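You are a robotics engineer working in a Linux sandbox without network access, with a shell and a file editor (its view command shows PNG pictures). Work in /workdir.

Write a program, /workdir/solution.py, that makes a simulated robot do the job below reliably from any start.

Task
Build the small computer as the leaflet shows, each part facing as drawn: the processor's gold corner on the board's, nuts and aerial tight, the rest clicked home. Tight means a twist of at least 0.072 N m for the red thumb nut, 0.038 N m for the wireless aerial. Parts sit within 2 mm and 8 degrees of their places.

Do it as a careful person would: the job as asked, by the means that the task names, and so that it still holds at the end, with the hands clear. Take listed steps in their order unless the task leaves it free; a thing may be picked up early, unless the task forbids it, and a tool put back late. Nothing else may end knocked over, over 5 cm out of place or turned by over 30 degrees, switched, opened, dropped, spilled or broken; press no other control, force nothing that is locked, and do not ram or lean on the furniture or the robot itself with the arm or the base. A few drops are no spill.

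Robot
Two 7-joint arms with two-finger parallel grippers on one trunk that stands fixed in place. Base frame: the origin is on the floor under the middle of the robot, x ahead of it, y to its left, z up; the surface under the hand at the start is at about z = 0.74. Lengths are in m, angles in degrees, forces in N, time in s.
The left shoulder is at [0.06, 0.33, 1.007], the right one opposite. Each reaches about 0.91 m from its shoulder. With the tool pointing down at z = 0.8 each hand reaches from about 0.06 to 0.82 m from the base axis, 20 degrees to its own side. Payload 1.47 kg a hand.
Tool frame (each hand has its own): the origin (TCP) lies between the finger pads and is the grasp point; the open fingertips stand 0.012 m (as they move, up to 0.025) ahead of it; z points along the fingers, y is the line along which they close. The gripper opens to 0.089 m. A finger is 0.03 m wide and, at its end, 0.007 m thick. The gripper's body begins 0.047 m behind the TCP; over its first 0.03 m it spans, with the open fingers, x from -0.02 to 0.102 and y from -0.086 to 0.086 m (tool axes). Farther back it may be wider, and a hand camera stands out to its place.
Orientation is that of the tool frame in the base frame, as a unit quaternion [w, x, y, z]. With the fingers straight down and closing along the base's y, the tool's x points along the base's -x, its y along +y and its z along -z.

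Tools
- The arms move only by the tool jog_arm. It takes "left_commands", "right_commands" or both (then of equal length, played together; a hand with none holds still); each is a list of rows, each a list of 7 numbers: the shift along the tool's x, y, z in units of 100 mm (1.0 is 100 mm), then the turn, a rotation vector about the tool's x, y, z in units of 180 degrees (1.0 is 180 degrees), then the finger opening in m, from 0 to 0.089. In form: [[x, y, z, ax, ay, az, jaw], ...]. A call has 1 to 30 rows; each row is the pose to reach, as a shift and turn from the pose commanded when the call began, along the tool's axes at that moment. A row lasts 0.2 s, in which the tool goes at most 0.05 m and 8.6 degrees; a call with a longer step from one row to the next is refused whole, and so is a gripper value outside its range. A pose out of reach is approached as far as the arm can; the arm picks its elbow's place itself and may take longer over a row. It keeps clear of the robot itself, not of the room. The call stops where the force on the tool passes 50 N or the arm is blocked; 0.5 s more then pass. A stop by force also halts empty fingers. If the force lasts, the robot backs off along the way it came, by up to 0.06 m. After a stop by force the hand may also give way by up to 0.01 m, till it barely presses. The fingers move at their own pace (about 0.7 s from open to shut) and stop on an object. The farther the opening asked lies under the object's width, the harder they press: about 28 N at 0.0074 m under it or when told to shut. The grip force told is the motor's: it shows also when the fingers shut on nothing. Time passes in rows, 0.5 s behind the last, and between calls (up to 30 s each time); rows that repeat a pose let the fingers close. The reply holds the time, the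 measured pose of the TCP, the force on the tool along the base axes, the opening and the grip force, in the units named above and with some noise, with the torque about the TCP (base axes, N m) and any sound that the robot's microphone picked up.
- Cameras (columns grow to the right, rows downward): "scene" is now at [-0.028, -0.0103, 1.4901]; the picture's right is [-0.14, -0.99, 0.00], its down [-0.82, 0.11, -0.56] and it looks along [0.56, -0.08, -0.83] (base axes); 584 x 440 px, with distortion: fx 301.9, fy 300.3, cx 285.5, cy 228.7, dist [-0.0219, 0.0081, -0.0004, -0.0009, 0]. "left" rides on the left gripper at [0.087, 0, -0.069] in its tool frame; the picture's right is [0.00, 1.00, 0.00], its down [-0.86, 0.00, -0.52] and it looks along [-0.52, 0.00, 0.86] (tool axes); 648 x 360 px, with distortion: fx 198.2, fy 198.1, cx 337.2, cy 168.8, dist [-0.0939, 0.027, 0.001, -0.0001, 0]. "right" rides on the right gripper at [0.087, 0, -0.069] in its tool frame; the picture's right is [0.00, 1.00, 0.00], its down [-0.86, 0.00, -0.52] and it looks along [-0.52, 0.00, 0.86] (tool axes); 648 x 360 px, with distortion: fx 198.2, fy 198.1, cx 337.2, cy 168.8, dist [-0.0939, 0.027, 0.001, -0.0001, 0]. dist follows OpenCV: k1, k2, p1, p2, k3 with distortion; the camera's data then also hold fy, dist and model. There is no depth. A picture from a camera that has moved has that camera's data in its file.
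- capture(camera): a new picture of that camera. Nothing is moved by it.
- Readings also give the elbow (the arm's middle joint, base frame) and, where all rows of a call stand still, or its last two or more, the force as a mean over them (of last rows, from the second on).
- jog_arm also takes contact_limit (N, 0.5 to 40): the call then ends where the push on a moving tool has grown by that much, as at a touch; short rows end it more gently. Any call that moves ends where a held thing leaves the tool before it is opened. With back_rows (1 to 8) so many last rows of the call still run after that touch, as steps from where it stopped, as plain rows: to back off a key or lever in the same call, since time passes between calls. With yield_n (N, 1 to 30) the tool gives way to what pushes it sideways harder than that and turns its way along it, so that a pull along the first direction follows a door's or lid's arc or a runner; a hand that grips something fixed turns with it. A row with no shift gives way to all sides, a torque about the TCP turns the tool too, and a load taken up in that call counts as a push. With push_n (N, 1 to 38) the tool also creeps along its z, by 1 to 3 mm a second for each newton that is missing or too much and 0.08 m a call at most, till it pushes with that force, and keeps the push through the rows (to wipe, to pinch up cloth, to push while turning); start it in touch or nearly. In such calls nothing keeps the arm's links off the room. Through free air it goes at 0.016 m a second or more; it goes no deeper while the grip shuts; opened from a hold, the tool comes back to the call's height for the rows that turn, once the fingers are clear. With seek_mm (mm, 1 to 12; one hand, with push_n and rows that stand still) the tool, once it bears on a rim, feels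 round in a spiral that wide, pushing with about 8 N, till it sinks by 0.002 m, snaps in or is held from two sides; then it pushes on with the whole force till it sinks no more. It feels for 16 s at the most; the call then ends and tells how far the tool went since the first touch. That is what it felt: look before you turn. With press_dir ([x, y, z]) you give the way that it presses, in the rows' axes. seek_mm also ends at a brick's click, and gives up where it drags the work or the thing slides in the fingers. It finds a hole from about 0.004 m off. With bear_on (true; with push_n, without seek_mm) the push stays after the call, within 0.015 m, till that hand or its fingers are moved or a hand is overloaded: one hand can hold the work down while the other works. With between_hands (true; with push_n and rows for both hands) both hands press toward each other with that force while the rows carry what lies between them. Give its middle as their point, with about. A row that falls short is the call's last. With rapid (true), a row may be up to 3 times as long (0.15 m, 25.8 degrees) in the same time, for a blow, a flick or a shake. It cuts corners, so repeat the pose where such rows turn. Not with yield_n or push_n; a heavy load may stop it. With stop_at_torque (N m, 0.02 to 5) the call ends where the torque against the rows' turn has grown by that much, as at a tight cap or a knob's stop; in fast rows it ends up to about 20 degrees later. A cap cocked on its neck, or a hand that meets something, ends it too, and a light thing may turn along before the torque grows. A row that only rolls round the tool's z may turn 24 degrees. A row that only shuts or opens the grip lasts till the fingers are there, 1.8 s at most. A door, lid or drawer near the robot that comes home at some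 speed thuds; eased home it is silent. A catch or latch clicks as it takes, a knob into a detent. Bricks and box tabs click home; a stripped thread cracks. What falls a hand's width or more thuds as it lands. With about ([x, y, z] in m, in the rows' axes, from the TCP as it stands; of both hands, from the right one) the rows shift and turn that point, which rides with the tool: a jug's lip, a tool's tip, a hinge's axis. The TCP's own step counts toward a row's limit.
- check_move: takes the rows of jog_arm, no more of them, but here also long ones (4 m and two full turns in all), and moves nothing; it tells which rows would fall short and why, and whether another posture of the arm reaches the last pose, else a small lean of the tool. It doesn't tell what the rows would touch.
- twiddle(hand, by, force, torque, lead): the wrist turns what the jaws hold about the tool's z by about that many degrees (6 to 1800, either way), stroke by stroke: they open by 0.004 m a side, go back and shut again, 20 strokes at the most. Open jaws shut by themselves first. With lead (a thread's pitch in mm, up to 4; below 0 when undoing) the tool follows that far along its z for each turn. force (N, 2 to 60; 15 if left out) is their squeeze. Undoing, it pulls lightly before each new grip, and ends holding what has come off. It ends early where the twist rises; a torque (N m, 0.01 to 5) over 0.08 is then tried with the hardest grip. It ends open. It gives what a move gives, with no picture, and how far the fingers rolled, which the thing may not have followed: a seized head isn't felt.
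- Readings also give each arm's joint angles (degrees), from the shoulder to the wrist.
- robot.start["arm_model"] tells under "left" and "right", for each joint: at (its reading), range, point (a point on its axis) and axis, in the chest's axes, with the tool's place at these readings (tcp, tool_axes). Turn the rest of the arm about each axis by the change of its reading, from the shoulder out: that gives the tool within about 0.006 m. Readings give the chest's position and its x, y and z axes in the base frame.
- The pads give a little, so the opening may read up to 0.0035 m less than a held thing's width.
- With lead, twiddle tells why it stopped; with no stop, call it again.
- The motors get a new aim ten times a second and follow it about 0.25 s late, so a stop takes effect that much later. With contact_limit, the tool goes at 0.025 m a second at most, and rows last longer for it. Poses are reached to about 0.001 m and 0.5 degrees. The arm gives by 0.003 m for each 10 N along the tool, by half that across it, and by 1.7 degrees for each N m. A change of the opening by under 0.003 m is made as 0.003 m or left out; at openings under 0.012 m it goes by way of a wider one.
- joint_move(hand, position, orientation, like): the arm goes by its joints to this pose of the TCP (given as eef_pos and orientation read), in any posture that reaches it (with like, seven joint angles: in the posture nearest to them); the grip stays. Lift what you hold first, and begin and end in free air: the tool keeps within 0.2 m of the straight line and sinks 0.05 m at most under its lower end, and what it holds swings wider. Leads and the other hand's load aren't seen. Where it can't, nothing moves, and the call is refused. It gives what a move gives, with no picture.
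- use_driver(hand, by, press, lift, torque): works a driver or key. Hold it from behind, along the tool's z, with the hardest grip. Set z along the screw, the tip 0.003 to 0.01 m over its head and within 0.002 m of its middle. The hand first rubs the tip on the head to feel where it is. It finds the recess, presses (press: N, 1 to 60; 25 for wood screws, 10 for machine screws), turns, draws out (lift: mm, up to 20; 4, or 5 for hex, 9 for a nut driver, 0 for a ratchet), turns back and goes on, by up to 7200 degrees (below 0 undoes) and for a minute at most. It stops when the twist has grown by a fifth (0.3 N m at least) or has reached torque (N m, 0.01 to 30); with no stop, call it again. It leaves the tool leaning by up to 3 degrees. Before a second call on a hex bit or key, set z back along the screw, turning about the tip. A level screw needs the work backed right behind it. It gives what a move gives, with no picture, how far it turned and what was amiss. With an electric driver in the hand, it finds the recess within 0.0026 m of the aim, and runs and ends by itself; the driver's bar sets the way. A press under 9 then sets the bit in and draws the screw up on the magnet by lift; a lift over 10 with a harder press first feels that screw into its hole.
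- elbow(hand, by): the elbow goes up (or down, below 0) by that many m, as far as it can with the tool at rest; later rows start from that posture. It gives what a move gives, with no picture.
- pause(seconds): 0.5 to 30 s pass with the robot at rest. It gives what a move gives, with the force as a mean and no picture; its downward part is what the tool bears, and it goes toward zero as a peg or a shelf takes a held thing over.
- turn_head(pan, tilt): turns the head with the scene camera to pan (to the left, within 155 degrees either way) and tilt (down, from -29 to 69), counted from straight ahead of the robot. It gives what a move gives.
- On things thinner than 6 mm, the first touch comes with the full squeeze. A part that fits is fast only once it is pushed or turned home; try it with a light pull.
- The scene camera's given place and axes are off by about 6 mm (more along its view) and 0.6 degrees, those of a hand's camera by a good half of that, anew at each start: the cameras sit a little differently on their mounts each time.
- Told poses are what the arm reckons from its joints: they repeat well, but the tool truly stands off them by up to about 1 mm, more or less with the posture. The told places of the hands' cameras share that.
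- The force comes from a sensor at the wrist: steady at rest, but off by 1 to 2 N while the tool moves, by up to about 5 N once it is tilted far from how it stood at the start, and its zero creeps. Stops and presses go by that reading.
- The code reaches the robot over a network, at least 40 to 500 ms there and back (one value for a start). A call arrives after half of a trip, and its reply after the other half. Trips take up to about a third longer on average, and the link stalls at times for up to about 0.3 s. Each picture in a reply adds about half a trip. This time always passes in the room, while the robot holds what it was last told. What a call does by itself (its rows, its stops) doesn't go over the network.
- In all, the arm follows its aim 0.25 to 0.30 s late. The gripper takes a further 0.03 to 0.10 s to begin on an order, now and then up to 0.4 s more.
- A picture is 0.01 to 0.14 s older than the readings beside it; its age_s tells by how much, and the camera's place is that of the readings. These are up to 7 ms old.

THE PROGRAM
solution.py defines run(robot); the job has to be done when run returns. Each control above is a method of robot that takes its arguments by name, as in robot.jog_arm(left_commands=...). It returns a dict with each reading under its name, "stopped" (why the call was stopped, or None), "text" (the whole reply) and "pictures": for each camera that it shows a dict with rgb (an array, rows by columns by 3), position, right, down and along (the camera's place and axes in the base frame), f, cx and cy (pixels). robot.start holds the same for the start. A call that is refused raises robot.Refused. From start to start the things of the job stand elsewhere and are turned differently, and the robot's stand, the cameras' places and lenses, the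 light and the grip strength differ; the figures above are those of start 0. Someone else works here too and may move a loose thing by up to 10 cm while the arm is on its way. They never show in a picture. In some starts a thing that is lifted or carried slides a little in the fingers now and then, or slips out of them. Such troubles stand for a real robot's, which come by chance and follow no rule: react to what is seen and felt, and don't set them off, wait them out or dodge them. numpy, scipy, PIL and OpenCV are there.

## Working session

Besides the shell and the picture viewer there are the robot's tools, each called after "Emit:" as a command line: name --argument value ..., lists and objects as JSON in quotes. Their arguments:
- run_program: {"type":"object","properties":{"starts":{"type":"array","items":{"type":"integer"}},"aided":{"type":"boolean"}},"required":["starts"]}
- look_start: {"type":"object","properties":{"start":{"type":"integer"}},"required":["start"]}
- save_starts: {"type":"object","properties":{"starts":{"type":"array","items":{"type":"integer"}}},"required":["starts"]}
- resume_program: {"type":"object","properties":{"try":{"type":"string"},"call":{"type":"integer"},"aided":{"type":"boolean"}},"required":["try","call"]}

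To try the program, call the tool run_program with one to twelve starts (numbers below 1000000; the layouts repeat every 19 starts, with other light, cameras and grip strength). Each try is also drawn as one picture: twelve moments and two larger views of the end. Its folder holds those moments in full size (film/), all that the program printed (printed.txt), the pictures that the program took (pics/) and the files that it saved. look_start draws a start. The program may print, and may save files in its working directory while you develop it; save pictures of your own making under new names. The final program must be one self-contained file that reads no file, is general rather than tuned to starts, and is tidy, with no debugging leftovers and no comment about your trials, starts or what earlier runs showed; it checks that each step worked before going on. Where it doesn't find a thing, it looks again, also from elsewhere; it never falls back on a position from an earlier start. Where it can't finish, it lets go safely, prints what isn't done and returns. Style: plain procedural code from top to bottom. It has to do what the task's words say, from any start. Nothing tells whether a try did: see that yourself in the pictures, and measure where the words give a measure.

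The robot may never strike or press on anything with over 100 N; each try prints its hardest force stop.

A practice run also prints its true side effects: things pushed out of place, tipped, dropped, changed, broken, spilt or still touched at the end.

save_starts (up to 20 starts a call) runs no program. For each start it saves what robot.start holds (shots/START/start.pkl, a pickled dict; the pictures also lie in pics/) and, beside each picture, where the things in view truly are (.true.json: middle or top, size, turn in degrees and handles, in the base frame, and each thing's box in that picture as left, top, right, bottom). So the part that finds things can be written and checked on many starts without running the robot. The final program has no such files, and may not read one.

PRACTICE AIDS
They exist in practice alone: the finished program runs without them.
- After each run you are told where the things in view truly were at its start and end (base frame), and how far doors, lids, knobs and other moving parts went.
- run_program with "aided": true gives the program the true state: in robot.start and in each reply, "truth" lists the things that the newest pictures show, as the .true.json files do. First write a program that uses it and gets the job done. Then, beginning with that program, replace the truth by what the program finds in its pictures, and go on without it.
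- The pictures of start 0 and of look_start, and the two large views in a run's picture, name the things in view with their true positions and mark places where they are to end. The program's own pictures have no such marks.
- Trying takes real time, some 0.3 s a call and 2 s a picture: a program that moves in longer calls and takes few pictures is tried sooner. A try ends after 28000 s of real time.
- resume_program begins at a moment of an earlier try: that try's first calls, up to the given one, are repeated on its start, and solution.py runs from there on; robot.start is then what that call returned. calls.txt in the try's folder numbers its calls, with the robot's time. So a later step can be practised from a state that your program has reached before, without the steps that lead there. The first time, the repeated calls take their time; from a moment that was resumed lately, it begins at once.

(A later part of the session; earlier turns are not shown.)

View /workdir/pics/m0.png

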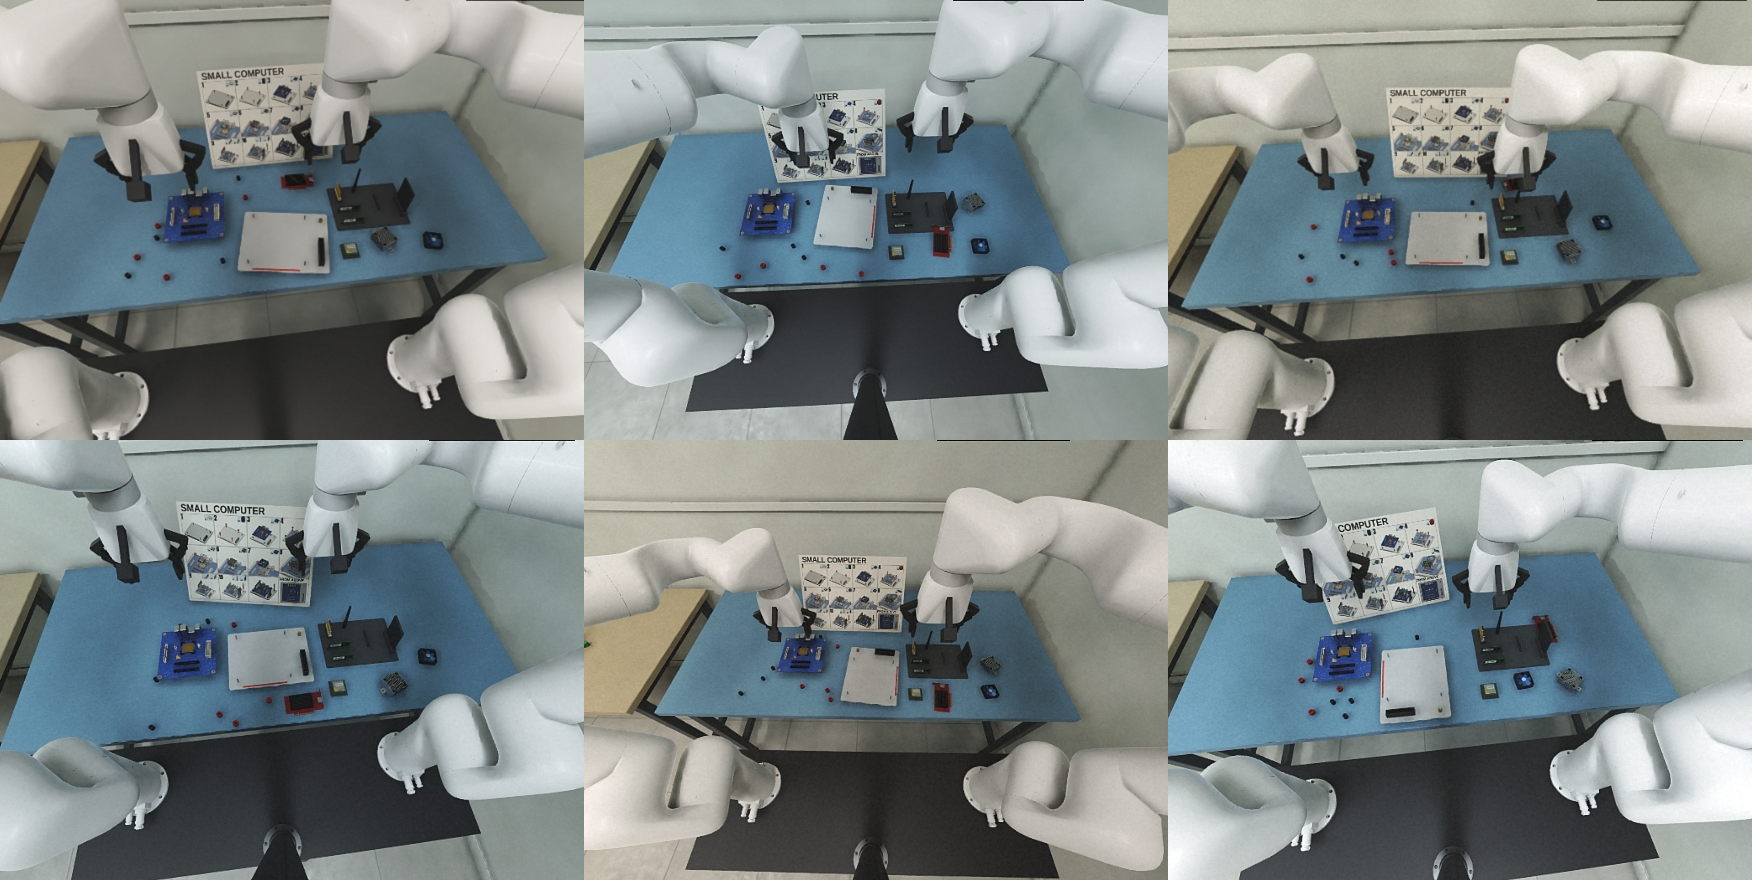

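View /workdir/pics/m1.png

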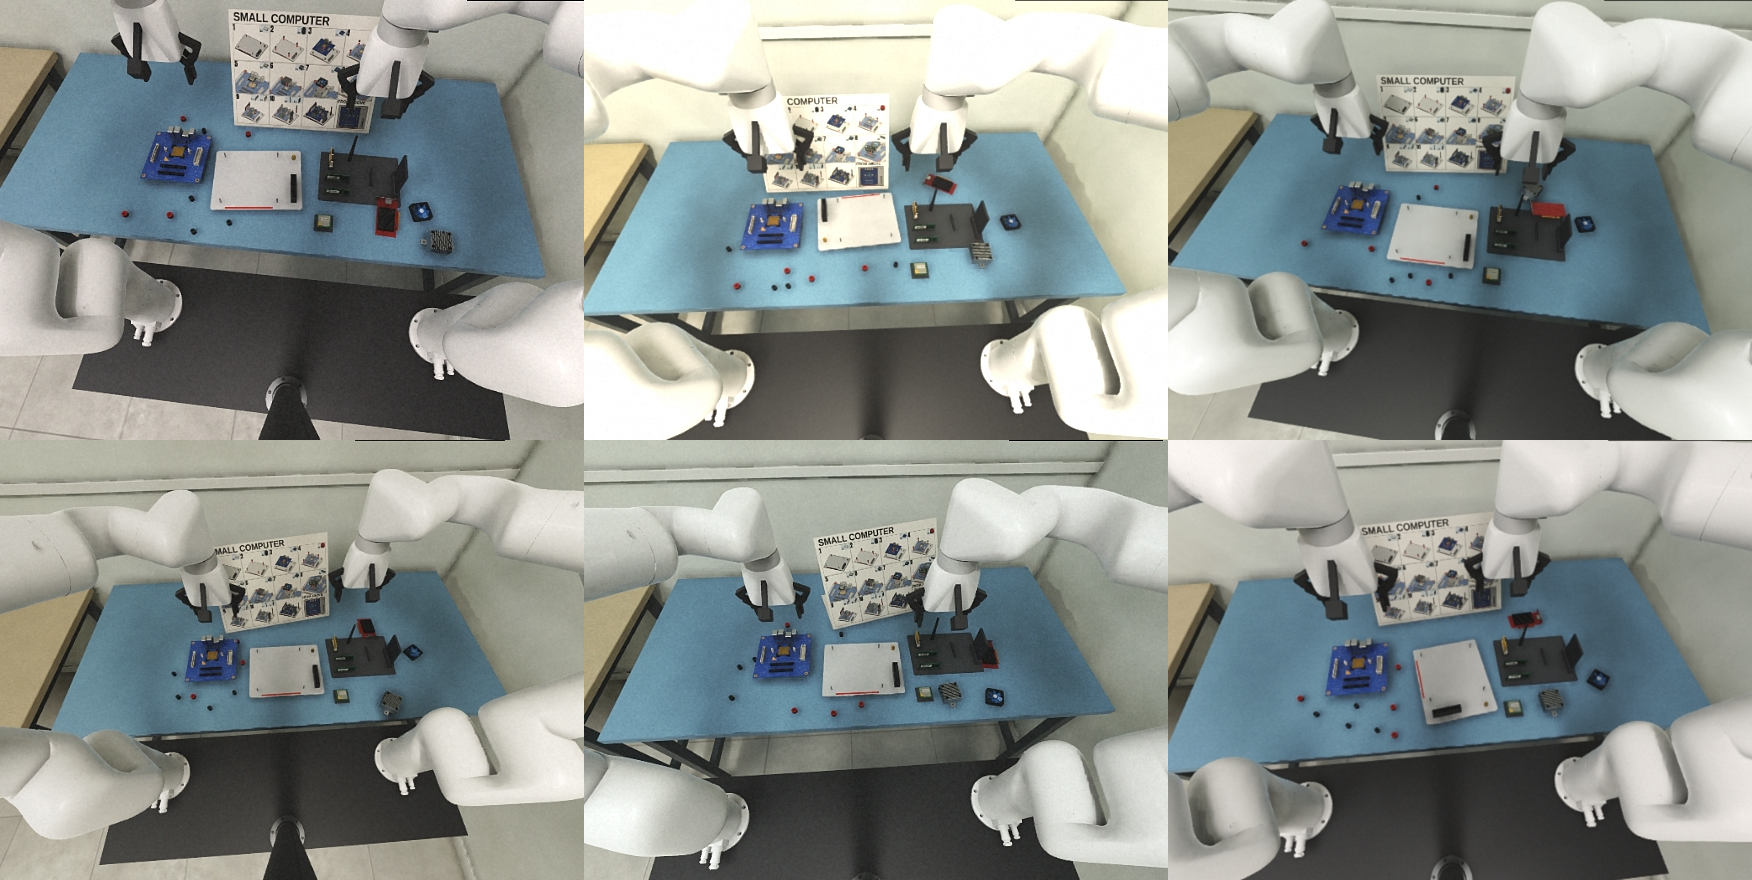

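View /workdir/pics/m2.png

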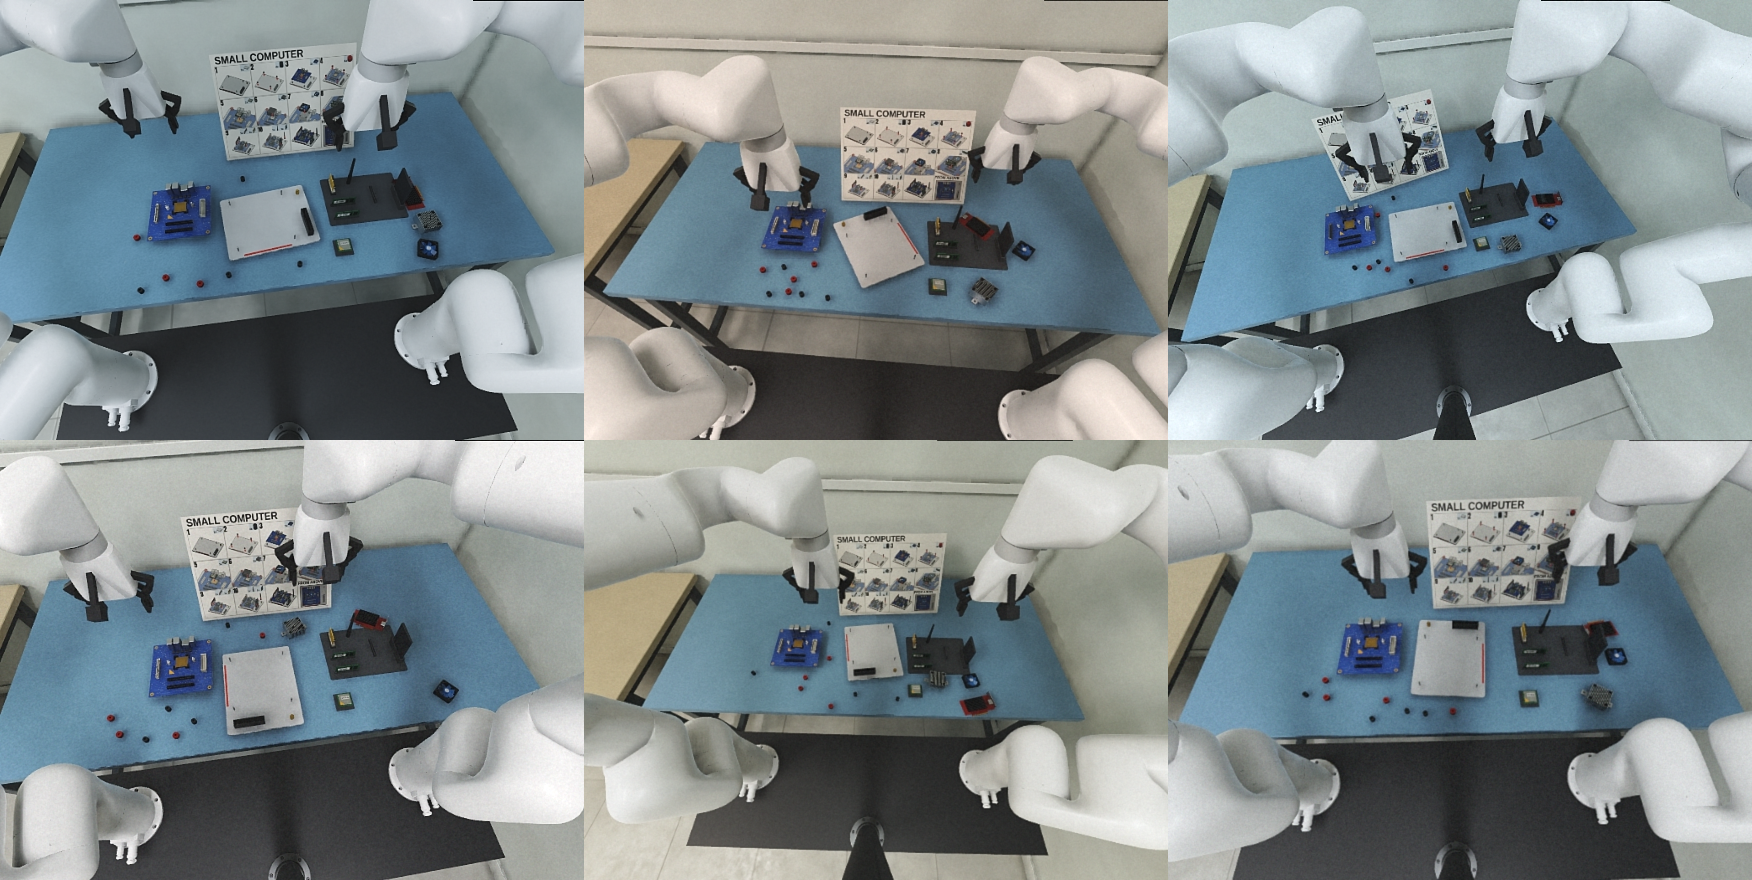

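```bash
cd /workdir; python3 - <<'E'
import json,pickle,collections
A=collections.defaultdict(list)
for i in range(19):
    T={}
    for c in ['scene','left','right']:
        for t in json.load(open(f'/workdir/shots/{i}/pics/000_{c}.true.json'))['things']:
            T[(t['name'],tuple(t['centre']))]=t
    for k in sorted(T):
        t=T[k]; A[t['name']].append((i,t['centre'],t['yaw'],t['tilt'],t['size']))
for n,v in A.items():
    print(n)
    if n in('black spacer','red thumb nut'):
        import numpy as np
        c=np.array([x[1] for x in v]); print(c.min(0),c.max(0),set(x[3] for x in v),collections.Counter(x[0] for x in v))
    else:
        for x in v: print('   ',x)
E
```

```text
black spacer
[ 0.212 -0.117  0.747] [0.643 0.483 0.747] {0} Counter({1: 4, 2: 4, 3: 4, 4: 4, 5: 4, 6: 4, 7: 4, 8: 4, 9: 4, 10: 4, 11: 4, 12: 4, 13: 4, 14: 4, 15: 4, 16: 4, 17: 4, 18: 4, 0: 3})
blue mainboard
    (0, [0.532, 0.18, 0.781], -90.0, 0, [0.17, 0.17, 0.032])
    (1, [0.432, 0.33, 0.781], -90.0, 0, [0.17, 0.17, 0.032])
    (2, [0.532, 0.23, 0.781], -90.0, 0, [0.17, 0.17, 0.032])
    (3, [0.432, 0.23, 0.781], -90.0, 0, [0.17, 0.17, 0.032])
    (4, [0.532, 0.28, 0.781], -90.0, 0, [0.17, 0.17, 0.032])
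    (5, [0.482, 0.28, 0.781], -90.0, 0, [0.17, 0.17, 0.032])
    (6, [0.482, 0.38, 0.781], -90.0, 0, [0.17, 0.17, 0.032])
    (7, [0.482, 0.28, 0.781], -90.0, 0, [0.17, 0.17, 0.032])
    (8, [0.432, 0.38, 0.781], -90.0, 0, [0.17, 0.17, 0.032])
    (9, [0.432, 0.23, 0.781], -90.0, 0, [0.17, 0.17, 0.032])
    (10, [0.532, 0.23, 0.781], -90.0, 0, [0.17, 0.17, 0.032])
    (11, [0.432, 0.23, 0.781], -90.0, 0, [0.17, 0.17, 0.032])
    (12, [0.482, 0.23, 0.781], -90.0, 0, [0.17, 0.17, 0.032])
    (13, [0.532, 0.28, 0.781], -90.0, 0, [0.17, 0.17, 0.032])
    (14, [0.482, 0.23, 0.781], -90.0, 0, [0.17, 0.17, 0.032])
    (15, [0.432, 0.23, 0.781], -90.0, 0, [0.17, 0.17, 0.032])
    (16, [0.482, 0.28, 0.781], -90.0, 0, [0.17, 0.17, 0.032])
    (17, [0.432, 0.23, 0.781], -90.0, 0, [0.17, 0.17, 0.032])
    (18, [0.432, 0.23, 0.781], -90.0, 0, [0.17, 0.17, 0.032])
finned heat sink
    (0, [0.391, -0.359, 0.757], -157.0, 0, [0.084, 0.054, 0.035])
    (1, [0.45, -0.404, 0.757], 113.0, 0, [0.084, 0.054, 0.035])
    (2, [0.377, -0.388, 0.757], 12.0, 0, [0.084, 0.054, 0.035])
    (3, [0.26, -0.366, 0.757], -69.0, 0, [0.084, 0.054, 0.035])
    (4, [0.498, -0.457, 0.757], -156.0, 0, [0.084, 0.054, 0.035])
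    (5, [0.326, -0.402, 0.757], -141.0, 0, [0.084, 0.054, 0.035])
    (6, [0.292, -0.353, 0.757], 87.0, 0, [0.084, 0.054, 0.035])
    (7, [0.363, -0.338, 0.758], -1.0, 3, [0.084, 0.054, 0.035])
    (8, [0.588, -0.167, 0.757], 147.0, 0, [0.084, 0.054, 0.035])
    (9, [0.233, -0.358, 0.757], 147.0, 0, [0.084, 0.054, 0.035])
    (10, [0.364, -0.28, 0.757], 7.0, 0, [0.084, 0.054, 0.035])
    (11, [0.28, -0.311, 0.757], 4.0, 0, [0.084, 0.054, 0.035])
    (12, [0.361, -0.452, 0.757], 95.0, 0, [0.084, 0.054, 0.035])
    (13, [0.361, -0.275, 0.757], -41.0, 0, [0.084, 0.054, 0.035])
    (14, [0.29, -0.296, 0.757], -93.0, 0, [0.084, 0.054, 0.035])
    (15, [0.532, -0.107, 0.757], -74.0, 0, [0.084, 0.054, 0.035])
    (16, [0.36, -0.233, 0.757], 82.0, 0, [0.084, 0.054, 0.035])
    (17, [0.266, -0.386, 0.757], 58.0, 0, [0.084, 0.054, 0.035])
    (18, [0.381, -0.505, 0.757], 141.0, 0, [0.084, 0.054, 0.035])
new processor
    (0, [0.372, -0.255, 0.756], -90.0, 0, [0.038, 0.038, 0.005])
    (1, [0.272, -0.105, 0.756], -90.0, 0, [0.038, 0.038, 0.005])
    (2, [0.372, -0.205, 0.756], -90.0, 0, [0.038, 0.038, 0.005])
    (3, [0.272, -0.205, 0.756], -90.0, 0, [0.038, 0.038, 0.005])
    (4, [0.372, -0.155, 0.756], -90.0, 0, [0.038, 0.038, 0.005])
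    (5, [0.322, -0.155, 0.756], -90.0, 0, [0.038, 0.038, 0.005])
    (6, [0.322, -0.055, 0.756], -90.0, 0, [0.038, 0.038, 0.005])
    (7, [0.322, -0.155, 0.756], -90.0, 0, [0.038, 0.038, 0.005])
    (8, [0.272, -0.055, 0.756], -90.0, 0, [0.038, 0.038, 0.005])
    (9, [0.272, -0.205, 0.756], -90.0, 0, [0.038, 0.038, 0.005])
    (10, [0.372, -0.205, 0.756], -90.0, 0, [0.038, 0.038, 0.005])
    (11, [0.272, -0.205, 0.756], -90.0, 0, [0.038, 0.038, 0.005])
    (12, [0.322, -0.205, 0.756], -90.0, 0, [0.038, 0.038, 0.005])
    (13, [0.372, -0.155, 0.756], -90.0, 0, [0.038, 0.038, 0.005])
    (14, [0.322, -0.205, 0.756], -90.0, 0, [0.038, 0.038, 0.005])
    (15, [0.272, -0.205, 0.756], -90.0, 0, [0.038, 0.038, 0.005])
    (16, [0.322, -0.155, 0.756], -90.0, 0, [0.038, 0.038, 0.005])
    (17, [0.272, -0.205, 0.756], -90.0, 0, [0.038, 0.038, 0.005])
    (18, [0.272, -0.205, 0.756], -90.0, 0, [0.038, 0.038, 0.005])
open computer frame
    (0, [0.423, -0.074, 0.757], -99.0, 0, [0.25, 0.2, 0.035])
    (1, [0.422, 0.055, 0.757], -8.0, 0, [0.25, 0.2, 0.035])
    (2, [0.454, -0.025, 0.757], -95.0, 0, [0.25, 0.2, 0.035])
    (3, [0.397, -0.014, 0.757], -90.0, 0, [0.25, 0.2, 0.035])
    (4, [0.452, 0.004, 0.757], -6.0, 0, [0.25, 0.2, 0.035])
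    (5, [0.375, 0.066, 0.757], -180.0, 0, [0.25, 0.2, 0.035])
    (6, [0.438, 0.14, 0.757], -84.0, 0, [0.25, 0.2, 0.035])
    (7, [0.504, 0.021, 0.757], 95.0, 0, [0.25, 0.2, 0.035])
    (8, [0.382, 0.125, 0.757], -90.0, 0, [0.25, 0.2, 0.035])
    (9, [0.382, -0.025, 0.757], -90.0, 0, [0.25, 0.2, 0.035])
    (10, [0.477, -0.023, 0.757], -91.0, 0, [0.25, 0.2, 0.035])
    (11, [0.379, -0.045, 0.757], -172.0, 0, [0.25, 0.2, 0.035])
    (12, [0.431, -0.013, 0.757], -84.0, 0, [0.25, 0.2, 0.035])
    (13, [0.504, 0.023, 0.757], 28.0, 0, [0.25, 0.2, 0.035])
    (14, [0.42, -0.029, 0.757], -91.0, 0, [0.25, 0.2, 0.035])
    (15, [0.344, 0.015, 0.757], -179.0, 0, [0.25, 0.2, 0.035])
    (16, [0.489, -0.002, 0.757], -172.0, 0, [0.25, 0.2, 0.035])
    (17, [0.407, 0.004, 0.757], -4.0, 0, [0.25, 0.2, 0.035])
    (18, [0.38, -0.006, 0.757], -85.0, 0, [0.25, 0.2, 0.035])
red graphics card
    (0, [0.655, -0.145, 0.747], 87.0, 90, [0.018, 0.107, 0.07])
red thumb nut
[ 0.197 -0.064  0.746] [0.68  0.506 0.746] {0} Counter({0: 4, 1: 4, 2: 4, 3: 4, 4: 4, 5: 4, 6: 4, 7: 4, 8: 4, 9: 4, 10: 4, 11: 4, 12: 4, 13: 4, 14: 4, 15: 4, 16: 4, 17: 4, 18: 4})
short memory module
    (0, [0.463, -0.285, 0.761], -90.0, 0, [0.068, 0.004, 0.03])
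    (0, [0.509, -0.285, 0.761], -90.0, 0, [0.068, 0.004, 0.03])
    (1, [0.363, -0.135, 0.761], -90.0, 0, [0.068, 0.004, 0.03])
    (1, [0.409, -0.135, 0.761], -90.0, 0, [0.068, 0.004, 0.03])
    (2, [0.463, -0.235, 0.761], -90.0, 0, [0.068, 0.004, 0.03])
    (2, [0.509, -0.235, 0.761], -90.0, 0, [0.068, 0.004, 0.03])
    (3, [0.363, -0.235, 0.761], -90.0, 0, [0.068, 0.004, 0.03])
    (3, [0.409, -0.235, 0.761], -90.0, 0, [0.068, 0.004, 0.03])
    (4, [0.463, -0.185, 0.761], -90.0, 0, [0.068, 0.004, 0.03])
    (4, [0.509, -0.185, 0.761], -90.0, 0, [0.068, 0.004, 0.03])
    (5, [0.413, -0.185, 0.761], -90.0, 0, [0.068, 0.004, 0.03])
    (5, [0.459, -0.185, 0.761], -90.0, 0, [0.068, 0.004, 0.03])
    (6, [0.413, -0.085, 0.761], -90.0, 0, [0.068, 0.004, 0.03])
    (6, [0.459, -0.085, 0.761], -90.0, 0, [0.068, 0.004, 0.03])
    (7, [0.413, -0.185, 0.761], -90.0, 0, [0.068, 0.004, 0.03])
    (7, [0.459, -0.185, 0.761], -90.0, 0, [0.068, 0.004, 0.03])
    (8, [0.363, -0.085, 0.761], -90.0, 0, [0.068, 0.004, 0.03])
    (8, [0.409, -0.085, 0.761], -90.0, 0, [0.068, 0.004, 0.03])
    (9, [0.363, -0.235, 0.761], -90.0, 0, [0.068, 0.004, 0.03])
    (9, [0.409, -0.235, 0.761], -90.0, 0, [0.068, 0.004, 0.03])
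    (10, [0.463, -0.235, 0.761], -90.0, 0, [0.068, 0.004, 0.03])
    (10, [0.509, -0.235, 0.761], -90.0, 0, [0.068, 0.004, 0.03])
    (11, [0.363, -0.235, 0.761], -90.0, 0, [0.068, 0.004, 0.03])
    (11, [0.409, -0.235, 0.761], -90.0, 0, [0.068, 0.004, 0.03])
    (12, [0.413, -0.235, 0.761], -90.0, 0, [0.068, 0.004, 0.03])
    (12, [0.459, -0.235, 0.761], -90.0, 0, [0.068, 0.004, 0.03])
    (13, [0.463, -0.185, 0.761], -90.0, 0, [0.068, 0.004, 0.03])
    (13, [0.509, -0.185, 0.761], -90.0, 0, [0.068, 0.004, 0.03])
    (14, [0.413, -0.235, 0.761], -90.0, 0, [0.068, 0.004, 0.03])
    (14, [0.459, -0.235, 0.761], -90.0, 0, [0.068, 0.004, 0.03])
    (15, [0.363, -0.235, 0.761], -90.0, 0, [0.068, 0.004, 0.03])
    (15, [0.409, -0.235, 0.761], -90.0, 0, [0.068, 0.004, 0.03])
    (16, [0.413, -0.185, 0.761], -90.0, 0, [0.068, 0.004, 0.03])
    (16, [0.459, -0.185, 0.761], -90.0, 0, [0.068, 0.004, 0.03])
    (17, [0.363, -0.235, 0.761], -90.0, 0, [0.068, 0.004, 0.03])
    (17, [0.409, -0.235, 0.761], -90.0, 0, [0.068, 0.004, 0.03])
    (18, [0.363, -0.235, 0.761], -90.0, 0, [0.068, 0.004, 0.03])
    (18, [0.409, -0.235, 0.761], -90.0, 0, [0.068, 0.004, 0.03])
small cooling fan
    (0, [0.373, -0.505, 0.747], -104.0, 0, [0.05, 0.05, 0.015])
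    (1, [0.28, -0.387, 0.747], -3.0, 0, [0.05, 0.05, 0.015])
    (2, [0.476, -0.536, 0.747], -90.0, 0, [0.05, 0.05, 0.015])
    (3, [0.344, -0.505, 0.747], 76.0, 0, [0.05, 0.05, 0.015])
    (4, [0.384, -0.429, 0.747], -83.0, 0, [0.05, 0.05, 0.015])
    (5, [0.344, -0.264, 0.747], -84.0, 0, [0.05, 0.05, 0.015])
    (6, [0.382, -0.317, 0.747], 14.0, 0, [0.05, 0.05, 0.015])
    (7, [0.476, -0.466, 0.747], 98.0, 0, [0.05, 0.05, 0.015])
    (8, [0.477, -0.331, 0.747], 103.0, 0, [0.05, 0.05, 0.015])
    (9, [0.427, -0.501, 0.747], -60.0, 0, [0.05, 0.05, 0.015])
    (10, [0.346, -0.414, 0.747], -17.0, 0, [0.05, 0.05, 0.015])
    (11, [0.338, -0.473, 0.747], -44.0, 0, [0.05, 0.05, 0.015])
    (12, [0.283, -0.427, 0.747], 68.0, 0, [0.05, 0.05, 0.015])
    (13, [0.512, -0.423, 0.747], 50.0, 0, [0.05, 0.05, 0.015])
    (14, [0.348, -0.469, 0.747], -60.0, 0, [0.05, 0.05, 0.015])
    (15, [0.259, -0.493, 0.747], -51.0, 0, [0.05, 0.05, 0.015])
    (16, [0.365, -0.358, 0.747], -170.0, 0, [0.05, 0.05, 0.015])
    (17, [0.394, -0.474, 0.747], 91.0, 0, [0.05, 0.05, 0.015])
    (18, [0.247, -0.414, 0.747], -63.0, 0, [0.05, 0.05, 0.015])
yellow power module
    (0, [0.575, -0.265, 0.764], -90.0, 0, [0.01, 0.05, 0.04])
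    (1, [0.475, -0.115, 0.764], -90.0, 0, [0.01, 0.05, 0.04])
    (2, [0.575, -0.215, 0.764], -90.0, 0, [0.01, 0.05, 0.04])
    (3, [0.475, -0.215, 0.764], -90.0, 0, [0.01, 0.05, 0.04])
    (4, [0.575, -0.165, 0.764], -90.0, 0, [0.01, 0.05, 0.04])
    (5, [0.525, -0.165, 0.764], -90.0, 0, [0.01, 0.05, 0.04])
    (6, [0.525, -0.065, 0.764], -90.0, 0, [0.01, 0.05, 0.04])
    (7, [0.525, -0.165, 0.764], -90.0, 0, [0.01, 0.05, 0.04])
    (8, [0.475, -0.065, 0.764], -90.0, 0, [0.01, 0.05, 0.04])
    (9, [0.475, -0.215, 0.764], -90.0, 0, [0.01, 0.05, 0.04])
    (10, [0.575, -0.215, 0.764], -90.0, 0, [0.01, 0.05, 0.04])
    (11, [0.475, -0.215, 0.764], -90.0, 0, [0.01, 0.05, 0.04])
    (12, [0.525, -0.215, 0.764], -90.0, 0, [0.01, 0.05, 0.04])
    (13, [0.575, -0.165, 0.764], -90.0, 0, [0.01, 0.05, 0.04])
    (14, [0.525, -0.215, 0.764], -90.0, 0, [0.01, 0.05, 0.04])
    (15, [0.475, -0.215, 0.764], -90.0, 0, [0.01, 0.05, 0.04])
    (16, [0.525, -0.165, 0.764], -90.0, 0, [0.01, 0.05, 0.04])
    (17, [0.475, -0.215, 0.764], -90.0, 0, [0.01, 0.05, 0.04])
    (18, [0.475, -0.215, 0.764], -90.0, 0, [0.01, 0.05, 0.04])
```

```bash
mkdir -p /workdir/dev; cd /workdir; cat > dev/base0.py <<'E'
import numpy as np, cv2, pickle, time, os
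from scipy.spatial.transform import Rotation as Rot
S={}
def quat2R(q): return Rot.from_quat([q[1],q[2],q[3],q[0]]).as_matrix()
def R2quat(R):
    q=Rot.from_matrix(R).as_quat(); return [float(q[3]),float(q[0]),float(q[1]),float(q[2])]
DOWN=np.diag([-1.,1,-1])
def Rz(a): return Rot.from_euler('z',a,degrees=True).as_matrix()
def Ry(a): return Rot.from_euler('y',a,degrees=True).as_matrix()
def Rx(a): return Rot.from_euler('x',a,degrees=True).as_matrix()
def down(yaw=0,pitch=0): return Rz(yaw)@Ry(-pitch)@DOWN
def init(robot):
    S['robot']=robot; S['r']=robot.start; S['jaw']={h:min(0.089,robot.start[h+'_width']) for h in('left','right')}; S['n']=0
def pose(h): return np.array(S['r'][h+'_eef_pos']),quat2R(S['r'][h+'_orientation'])
def call(name,**k):
    r=getattr(S['robot'],name)(**k)
    if 'left_eef_pos' in r: S['r']=r
    return r
def move(h,p=None,R=None,jaw=None,step=0.04,hold=0,**k):
    while True:
        p0,R0=pose(h)
        p=p0 if p is None else np.array(p,float); R=R0 if R is None else R
        if jaw is not None: S['jaw'][h]=jaw
        d=R0.T@(p-p0); rv=Rot.from_matrix(R0.T@R).as_rotvec(degrees=True)
        n=max(1,int(np.ceil(max(np.linalg.norm(d)/step,np.linalg.norm(rv)/8.0))))
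        rows=[list(d*10*i/n)+list(rv/180*i/n)+[S['jaw'][h]] for i in range(1,n+1)]
        rows+=[rows[-1]]*hold
        r=call('jog_arm',**{h+'_commands':[[float(x) for x in q] for q in rows[:30]]},**k)
        if r['stopped']: print('STOP',r['stopped'])
        if len(rows)<=30 or r['stopped']: return r
def snap(cam,tag=''):
    r=call('capture',camera=cam)
    d=dict(r['pictures'][cam]); d['cam']=cam
    d['read']={k:v for k,v in S['r'].items() if k not in('pictures','truth')}
    d['truth']=r.get('truth')
    pickle.dump(d,open('snap_%03d_%s.pkl'%(S['n'],tag),'wb')); S['n']+=1
    return r
E
cat > dev/e1.py <<'E'
def run(robot):
    init(robot)
    print(os.getcwd(), os.listdir('.'))
    r=move('left',[0.36,0.40,1.05])
    print(r['text']); print(r.keys(), r['pictures'].keys())
    r=move('right',[0.36,-0.45,1.05])
    r=snap('scene'); print(r['text'], r.keys()); print(r.get('truth'))
    r=move('right',[0.55,-0.05,1.0],down(0,30),jaw=0.089); print(r['text'])
    snap('right')
    r=move('right',[0.62,-0.05,0.98],down(0,35)); print(r['text'])
    snap('right')
E
cat dev/base0.py dev/e1.py > solution.py
```

```text
(no output)
```

Emit:
run_program --starts '[0]' --aided true

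```text
start 0: the program ran to its end; ended at 9 s after 7 calls; force stops 0; side effects: none; picture: runs/003_start0/film.png
truly, at the start (base frame, m): open computer frame middle [0.423, -0.074, 0.757], turned -99.0 degrees; blue mainboard middle [0.532, 0.18, 0.781], turned -90.0 degrees; new processor middle [0.372, -0.255, 0.756], turned -90.0 degrees; black spacer middle [0.381, 0.104, 0.747], turned 161.0 degrees; black spacer middle [0.479, 0.293, 0.747], turned -15.0 degrees; black spacer middle [0.366, 0.357, 0.747], turned 0.0 degrees; red thumb nut middle [0.348, 0.253, 0.746], turned -136.0 degrees; red thumb nut middle [0.522, 0.294, 0.746], turned -5.0 degrees; red thumb nut middle [0.601, 0.029, 0.746], turned -34.0 degrees; red thumb nut middle [0.42, 0.339, 0.746], turned -136.0 degrees; short memory module middle [0.463, -0.285, 0.761], turned -90.0 degrees; short memory module middle [0.509, -0.285, 0.761], turned -90.0 degrees; finned heat sink middle [0.391, -0.359, 0.757], turned -157.0 degrees; small cooling fan middle [0.373, -0.505, 0.747], turned -104.0 degrees; yellow power module middle [0.575, -0.265, 0.764], turned -90.0 degrees; red graphics card middle [0.655, -0.145, 0.747], turned 87.0 degrees
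truly, at the end (base frame, m): open computer frame middle [0.423, -0.074, 0.757], turned -99.0 degrees; blue mainboard middle [0.532, 0.18, 0.781], turned -90.0 degrees; new processor middle [0.372, -0.255, 0.756], turned -90.0 degrees; black spacer middle [0.381, 0.104, 0.747], turned 161.0 degrees; black spacer middle [0.689, 0.048, 0.747], turned 163.0 degrees; black spacer middle [0.479, 0.293, 0.747], turned -15.0 degrees; black spacer middle [0.366, 0.357, 0.747], turned 0.0 degrees; red thumb nut middle [0.348, 0.253, 0.746], turned -136.0 degrees; red thumb nut middle [0.522, 0.294, 0.746], turned -5.0 degrees; red thumb nut middle [0.601, 0.029, 0.746], turned -34.0 degrees; red thumb nut middle [0.42, 0.339, 0.746], turned -136.0 degrees; short memory module middle [0.463, -0.285, 0.761], turned -90.0 degrees; short memory module middle [0.509, -0.285, 0.761], turned -90.0 degrees; finned heat sink middle [0.391, -0.359, 0.757], turned -157.0 degrees; small cooling fan middle [0.373, -0.505, 0.747], turned -104.0 degrees; yellow power module middle [0.575, -0.265, 0.764], turned -90.0 degrees
dule', 'centre': [0.463, -0.285, 0.761], 'size': [0.068, 0.004, 0.03], 'yaw': -90.0, 'tilt': 0, 'foot_top_z': [0.746, 0.776]}, {'name': 'short memory module', 'centre': [0.509, -0.285, 0.761], 'size': [0.068, 0.004, 0.03], 'yaw': -90.0, 'tilt': 0, 'foot_top_z': [0.746, 0.776]}, {'name': 'finned heat sink', 'centre': [0.391, -0.359, 0.757], 'size': [0.084, 0.054, 0.035], 'yaw': -157.0, 'tilt': 0, 'foot_top_z': [0.74, 0.775]}, {'name': 'small cooling fan', 'centre': [0.373, -0.505, 0.747], 'size': [0.05, 0.05, 0.015], 'yaw': -104.0, 'tilt': 0, 'foot_top_z': [0.74, 0.755]}, {'name': 'yellow power module', 'centre': [0.575, -0.265, 0.764], 'size': [0.01, 0.05, 0.04], 'yaw':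 -90.0, 'tilt': 0, 'foot_top_z': [0.744, 0.784]}, {'name': 'red graphics card', 'centre': [0.655, -0.145, 0.747], 'size': [0.018, 0.107, 0.07], 'yaw': 87.0, 'tilt': 90, 'foot_top_z': [0.737, 0.758]}]
time: 7.5
left_eef_pos: [0.3591, 0.4, 1.05]
left_orientation: [0.0, 0.001, 1.0, 0.0]
left_force: [-0.1, 0.2, -0.1]
left_wrist_torque: [-0.02, -0.02, 0.0]
left_width: 0.0887
left_grasp_force: 0.1
left_joint angles: [47.3, -49.7, -39.9, 131.7, -29.3, 90.3, -161.4]
left_elbow: [-0.0488, 0.4981, 1.227]
right_eef_pos: [0.551, -0.05, 0.9989]
right_orientation: [0.258, 0.002, 0.966, -0.003]
right_force: [0.5, -0.2, 0.5]
right_wrist_torque: [0.04, 0.08, 0.01]
right_width: 0.0887
right_grasp_force: 0.0
right_joint angles: [92.9, 3.2, -59.8, 119.3, -23.4, 36.2, -129.9]
right_elbow: [0.1031, -0.285, 1.298]
right joints allow a turn about the tool's z of: [360.0, -40.0]
chest position: [0.0001, -0.0, 1.0069]
chest axes: [[1.0, 0.0001, 0.0], [-0.0001, 1.0, -0.0001], [0.0, 0.0001, 1.0]]
head pan, tilt: [-7.9, 55.6]
time: 8.7
left_eef_pos: [0.3591, 0.3998, 1.05]
left_orientation: [0.0, 0.001, 1.0, 0.0]
left_force: [-0.4, -0.1, 0.3]
left_wrist_torque: [0.03, -0.05, 0.01]
left_width: 0.0887
left_grasp_force: 0.1
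left_joint angles: [47.3, -49.7, -39.9, 131.8, -29.3, 90.3, -161.4]
left_elbow: [-0.0488, 0.4981, 1.227]
right_eef_pos: [0.6201, -0.0496, 0.9804]
right_orientation: [0.298, -0.003, 0.954, 0.001]
right_force: [0.2, -0.1, 0.4]
right_wrist_torque: [0.02, 0.05, 0.01]
right_width: 0.0887
right_grasp_force: 0.0
right_joint angles: [80.1, 19.2, -54.1, 113.0, -4.5, 25.1, -145.0]
right_elbow: [0.124, -0.2141, 1.2742]
right joints allow a turn about the tool's z of: [360.0, -40.0]
chest position: [0.0001, -0.0001, 1.0069]
chest axes: [[1.0, 0.0, 0.0], [0.0, 1.0, 0.0], [0.0, 0.0, 1.0]]
head pan, tilt: [-7.9, 55.6]
```

```bash
cd /workdir; ls -R runs/003_start0; cat runs/003_start0/calls.txt | cut -c1-200; head -c 2500 runs/003_start0/printed.txt
```

```text
runs/003_start0:
calls.txt
film
film.png
pics
printed.txt
snap_000_.pkl
snap_001_.pkl
snap_002_.pkl
solution.py

runs/003_start0/film:
00_0s.png
01_0s.png
02_0s.png
03_4s.png
04_4s.png
05_4s.png
06_4s.png
07_4s.png
08_4s.png
09_9s.png
10_9s.png
11_9s.png

runs/003_start0/pics:
000_left.json
000_left.png
000_right.json
000_right.png
000_scene.json
000_scene.png
003_scene.json
003_scene.png
005_right.json
005_right.png
007_right.json
007_right.png
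1 2.0 s jog_arm
2 4.3 s jog_arm
3 4.3 s capture
4 7.5 s jog_arm
5 7.6 s capture
6 8.7 s jog_arm
7 8.8 s capture
/workdir/runs/003_start0 ['.link', 'solution.py', 'printed.txt', 'pics']
time: 2.0
left_eef_pos: [0.3592, 0.4009, 1.0501]
left_orientation: [0.0, 0.001, 1.0, -0.002]
left_force: [-0.2, 0.0, -0.1]
left_wrist_torque: [0.0, -0.04, 0.01]
left_width: 0.0887
left_grasp_force: 0.0
left_joint angles: [47.3, -49.8, -40.1, 131.7, -29.3, 90.4, -161.6]
left_elbow: [-0.0488, 0.4981, 1.227]
right_eef_pos: [0.4306, -0.1701, 1.0601]
right_orientation: [0.001, 0.001, 1.0, 0.0]
right_force: [0.3, -0.1, 0.3]
right_wrist_torque: [0.0, 0.02, 0.01]
right_width: 0.0887
right_grasp_force: 0.0
right_joint angles: [84.4, -25.3, -49.6, 116.2, -19.2, 81.2, -139.3]
right_elbow: [0.0911, -0.4281, 1.2869]
left joints allow a turn about the tool's z of: [70.0, -360.0]
chest position: [0.0002, -0.0001, 1.0069]
chest axes: [[1.0, 0.0, -0.0001], [0.0, 1.0, 0.0], [0.0001, 0.0, 1.0]]
head pan, tilt: [-7.9, 55.6]
dict_keys(['stopped', 'text', 'time', 'left_eef_pos', 'left_orientation', 'left_force', 'left_wrist_torque', 'left_width', 'left_grasp_force', 'left_joint angles', 'left_elbow', 'right_eef_pos', 'right_orientation', 'right_force', 'right_wrist_torque', 'right_width', 'right_grasp_force', 'right_joint angles', 'right_elbow', "left joints allow a turn about the tool's z of", 'chest position', 'chest axes', 'head pan, tilt', 'truth', 'pictures']) dict_keys([])
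taken dict_keys(['stopped', 'text', 'taken', 'truth', 'pictures'])
[{'name': 'open computer frame', 'centre': [0.423, -0.074, 0.757], 'size': [0.25, 0.2, 0.035], 'yaw': -99.0, 'tilt': 0, 'foot_top_z': [0.74, 0.775]}, {'name': 'blue mainboard', 'centre': [0.532, 0.18, 0.781], 'size': [0.17, 0.17, 0.032], 'yaw': -90.0, 'tilt': 0, 'foot_top_z': [0.765, 0.797]}, {'name': 'new processor', 'centre': [0.372, -0.255, 0.756], 'size': [0.038, 0.038, 0.005], 'yaw': -90.0, 'tilt': 0, 'foot_top_z': [0.754, 0.759]}, {'name': 'black spacer', 'centre': [0.381, 0.104, 0.747], 'size': [0.013, 0.013, 0.014], 'yaw': 161.0, 'tilt': 0, 'foot_top_z': [0.74, 0.754]}, {'name': 'black spacer', 'centre': [0.479, 0.293, 0.747], 'size': [0.013, 0.013, 0.014], 'yaw': -15.0, 'tilt': 0, 'foot_top_z': [0.74, 0.754]}, {'name': 'black spacer', 'centre': [0.366, 0.357, 0.747], 'size': [0.013, 0.013, 0.014], 'yaw': 0.0, 'tilt': 0, 'foot_top_z': [0.74, 0.754]}, {'name': 'red thumb nut', 'centre': [0.348, 0.253, 0.746], 'size': [0.016, 0.016, 0.013], 'yaw': -136.0, 'tilt': 0, 'foot_top_z': [0.74, 0.753]}, {'name': 'red thumb nut', 'centre': [0.522, 0.294, 0.746], 'size'
```

View /workdir/runs/003_start0/film.png

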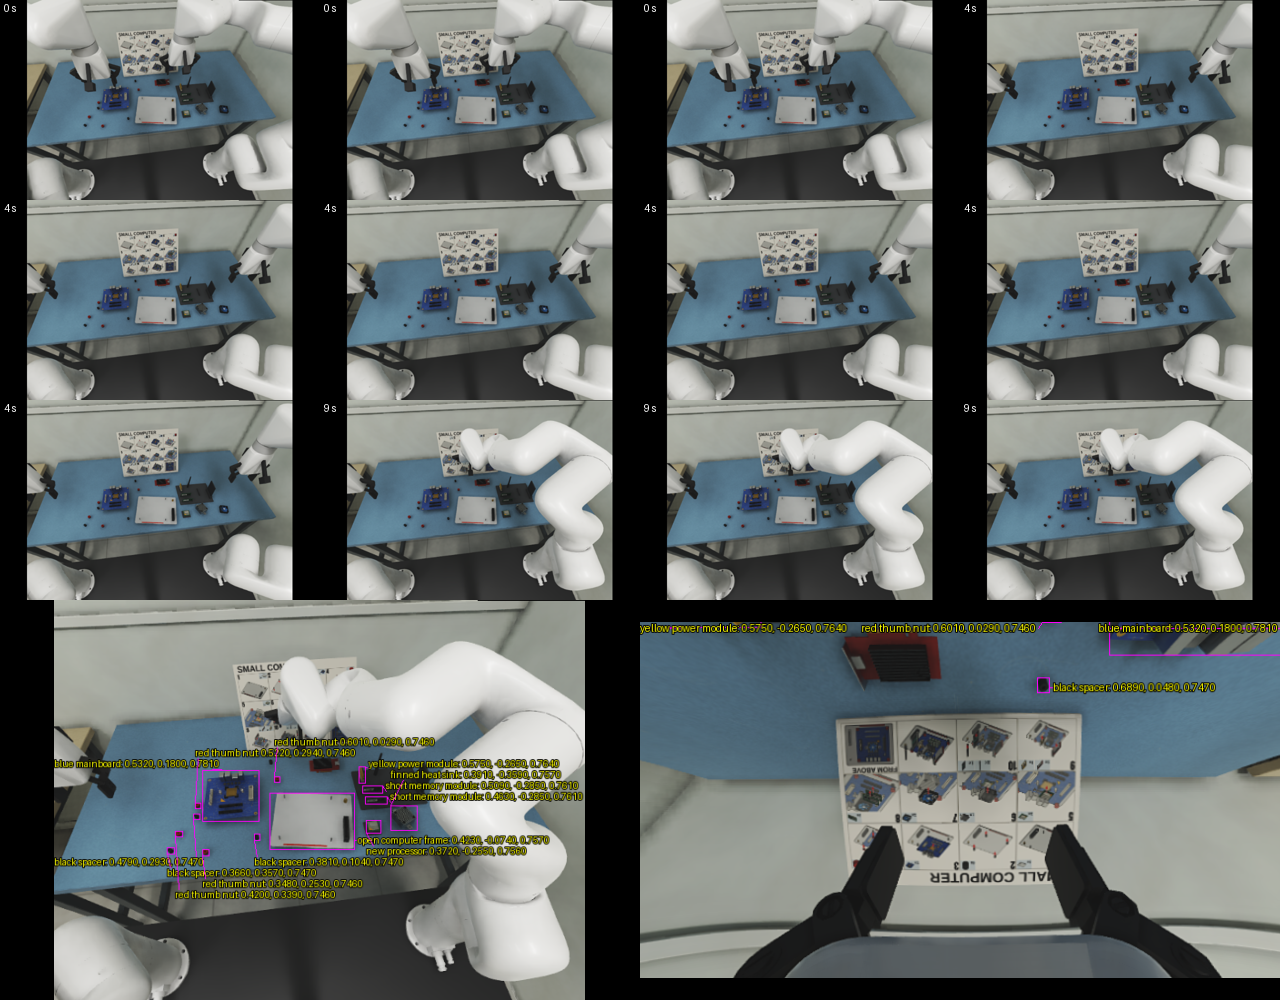

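```bash
cd /workdir; cat > dev/g.py <<'E'
import numpy as np, cv2, pickle, glob, json
from scipy.spatial.transform import Rotation as Rot
def load(p): return pickle.load(open(p,'rb'))
def loadpic(p):
    d=json.load(open(p[:-4]+'.json')); d={k:(np.array(v,float) if isinstance(v,list) else v) for k,v in d.items()}
    d['rgb']=cv2.imread(p)[:,:,::-1].copy(); return d
def Rc(d):
    M=np.array([d['right'],d['down'],d['along']]).T
    u,_,v=np.linalg.svd(M); return u@v
def K(d): return np.array([[d['f'],0,d['cx']],[0,d['fy'],d['cy']],[0,0,1.]])
def proj(d,P):
    P=np.array(P,float); q=(P-d['position'])@Rc(d)
    x=q[...,0]/q[...,2]; y=q[...,1]/q[...,2]; k1,k2,p1,p2,k3=d['dist']; r=x*x+y*y
    f=1+r*(k1+r*(k2+r*k3))
    return np.stack([d['f']*(x*f+2*p1*x*y+p2*(r+2*x*x))+d['cx'],d['fy']*(y*f+p1*(r+2*y*y)+2*p2*x*y)+d['cy']],-1)
def ray(d,uv):
    n=cv2.undistortPointsIter(np.array(uv,float).reshape(-1,1,2),K(d),np.array(d['dist']),None,None,(3,50,1e-9)).reshape(-1,2)
    v=np.c_[n,np.ones(len(n))]@Rc(d).T
    return (v/np.linalg.norm(v,axis=1)[:,None]).reshape(np.shape(uv)[:-1]+(3,))
def onz(d,uv,z):
    v=ray(d,uv); return d['position']+v*((z-d['position'][2])/v[...,2])[...,None]
def tri(obs):
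    A=0;b=0
    for d,uv in obs:
        v=ray(d,uv); M=np.eye(3)-np.outer(v,v); A=A+M; b=b+M@d['position']
    return np.linalg.solve(A,b)
def save(name,rgb,s=1):
    if s!=1: rgb=cv2.resize(rgb,None,fx=s,fy=s,interpolation=cv2.INTER_CUBIC)
    cv2.imwrite('/workdir/pics/'+name+'.png',rgb[:,:,::-1] if rgb.ndim==3 else rgb)
def plane(d,o,u,v,w,h,res):
    a=(np.arange(int(w/res))+.5)*res-w/2; b=(np.arange(int(h/res))+.5)*res-h/2
    P=np.array(o)+a[None,:,None]*np.array(u)+b[:,None,None]*np.array(v)
    m=proj(d,P).astype(np.float32); m[((P-d['position'])@d['along'])<=0.01]=-9
    return cv2.remap(d['rgb'],m[...,0],m[...,1],cv2.INTER_CUBIC)
def grid(ims,n):
    h=max(i.shape[0] for i in ims); w=max(i.shape[1] for i in ims)
    ims=[cv2.copyMakeBorder(i if i.ndim==3 else np.dstack([i]*3),0,h-i.shape[0]+2,0,w-i.shape[1]+2,0) for i in ims]
    while len(ims)%n: ims.append(np.zeros_like(ims[0]))
    return np.vstack([np.hstack(ims[i:i+n]) for i in range(0,len(ims),n)])
E
cd dev; python3 -c "
from g import *
a=[load(p) for p in sorted(glob.glob('../runs/003_start0/snap*'))]
save('a',grid([x['rgb'] for x in a],2),1.5)
print(onz(a[2],[[196,95],[442,92]],0.74))
"
```

```text
[[ 0.75279145 -0.29215263  0.74      ]
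 [ 0.74665334  0.12540756  0.74      ]]
```

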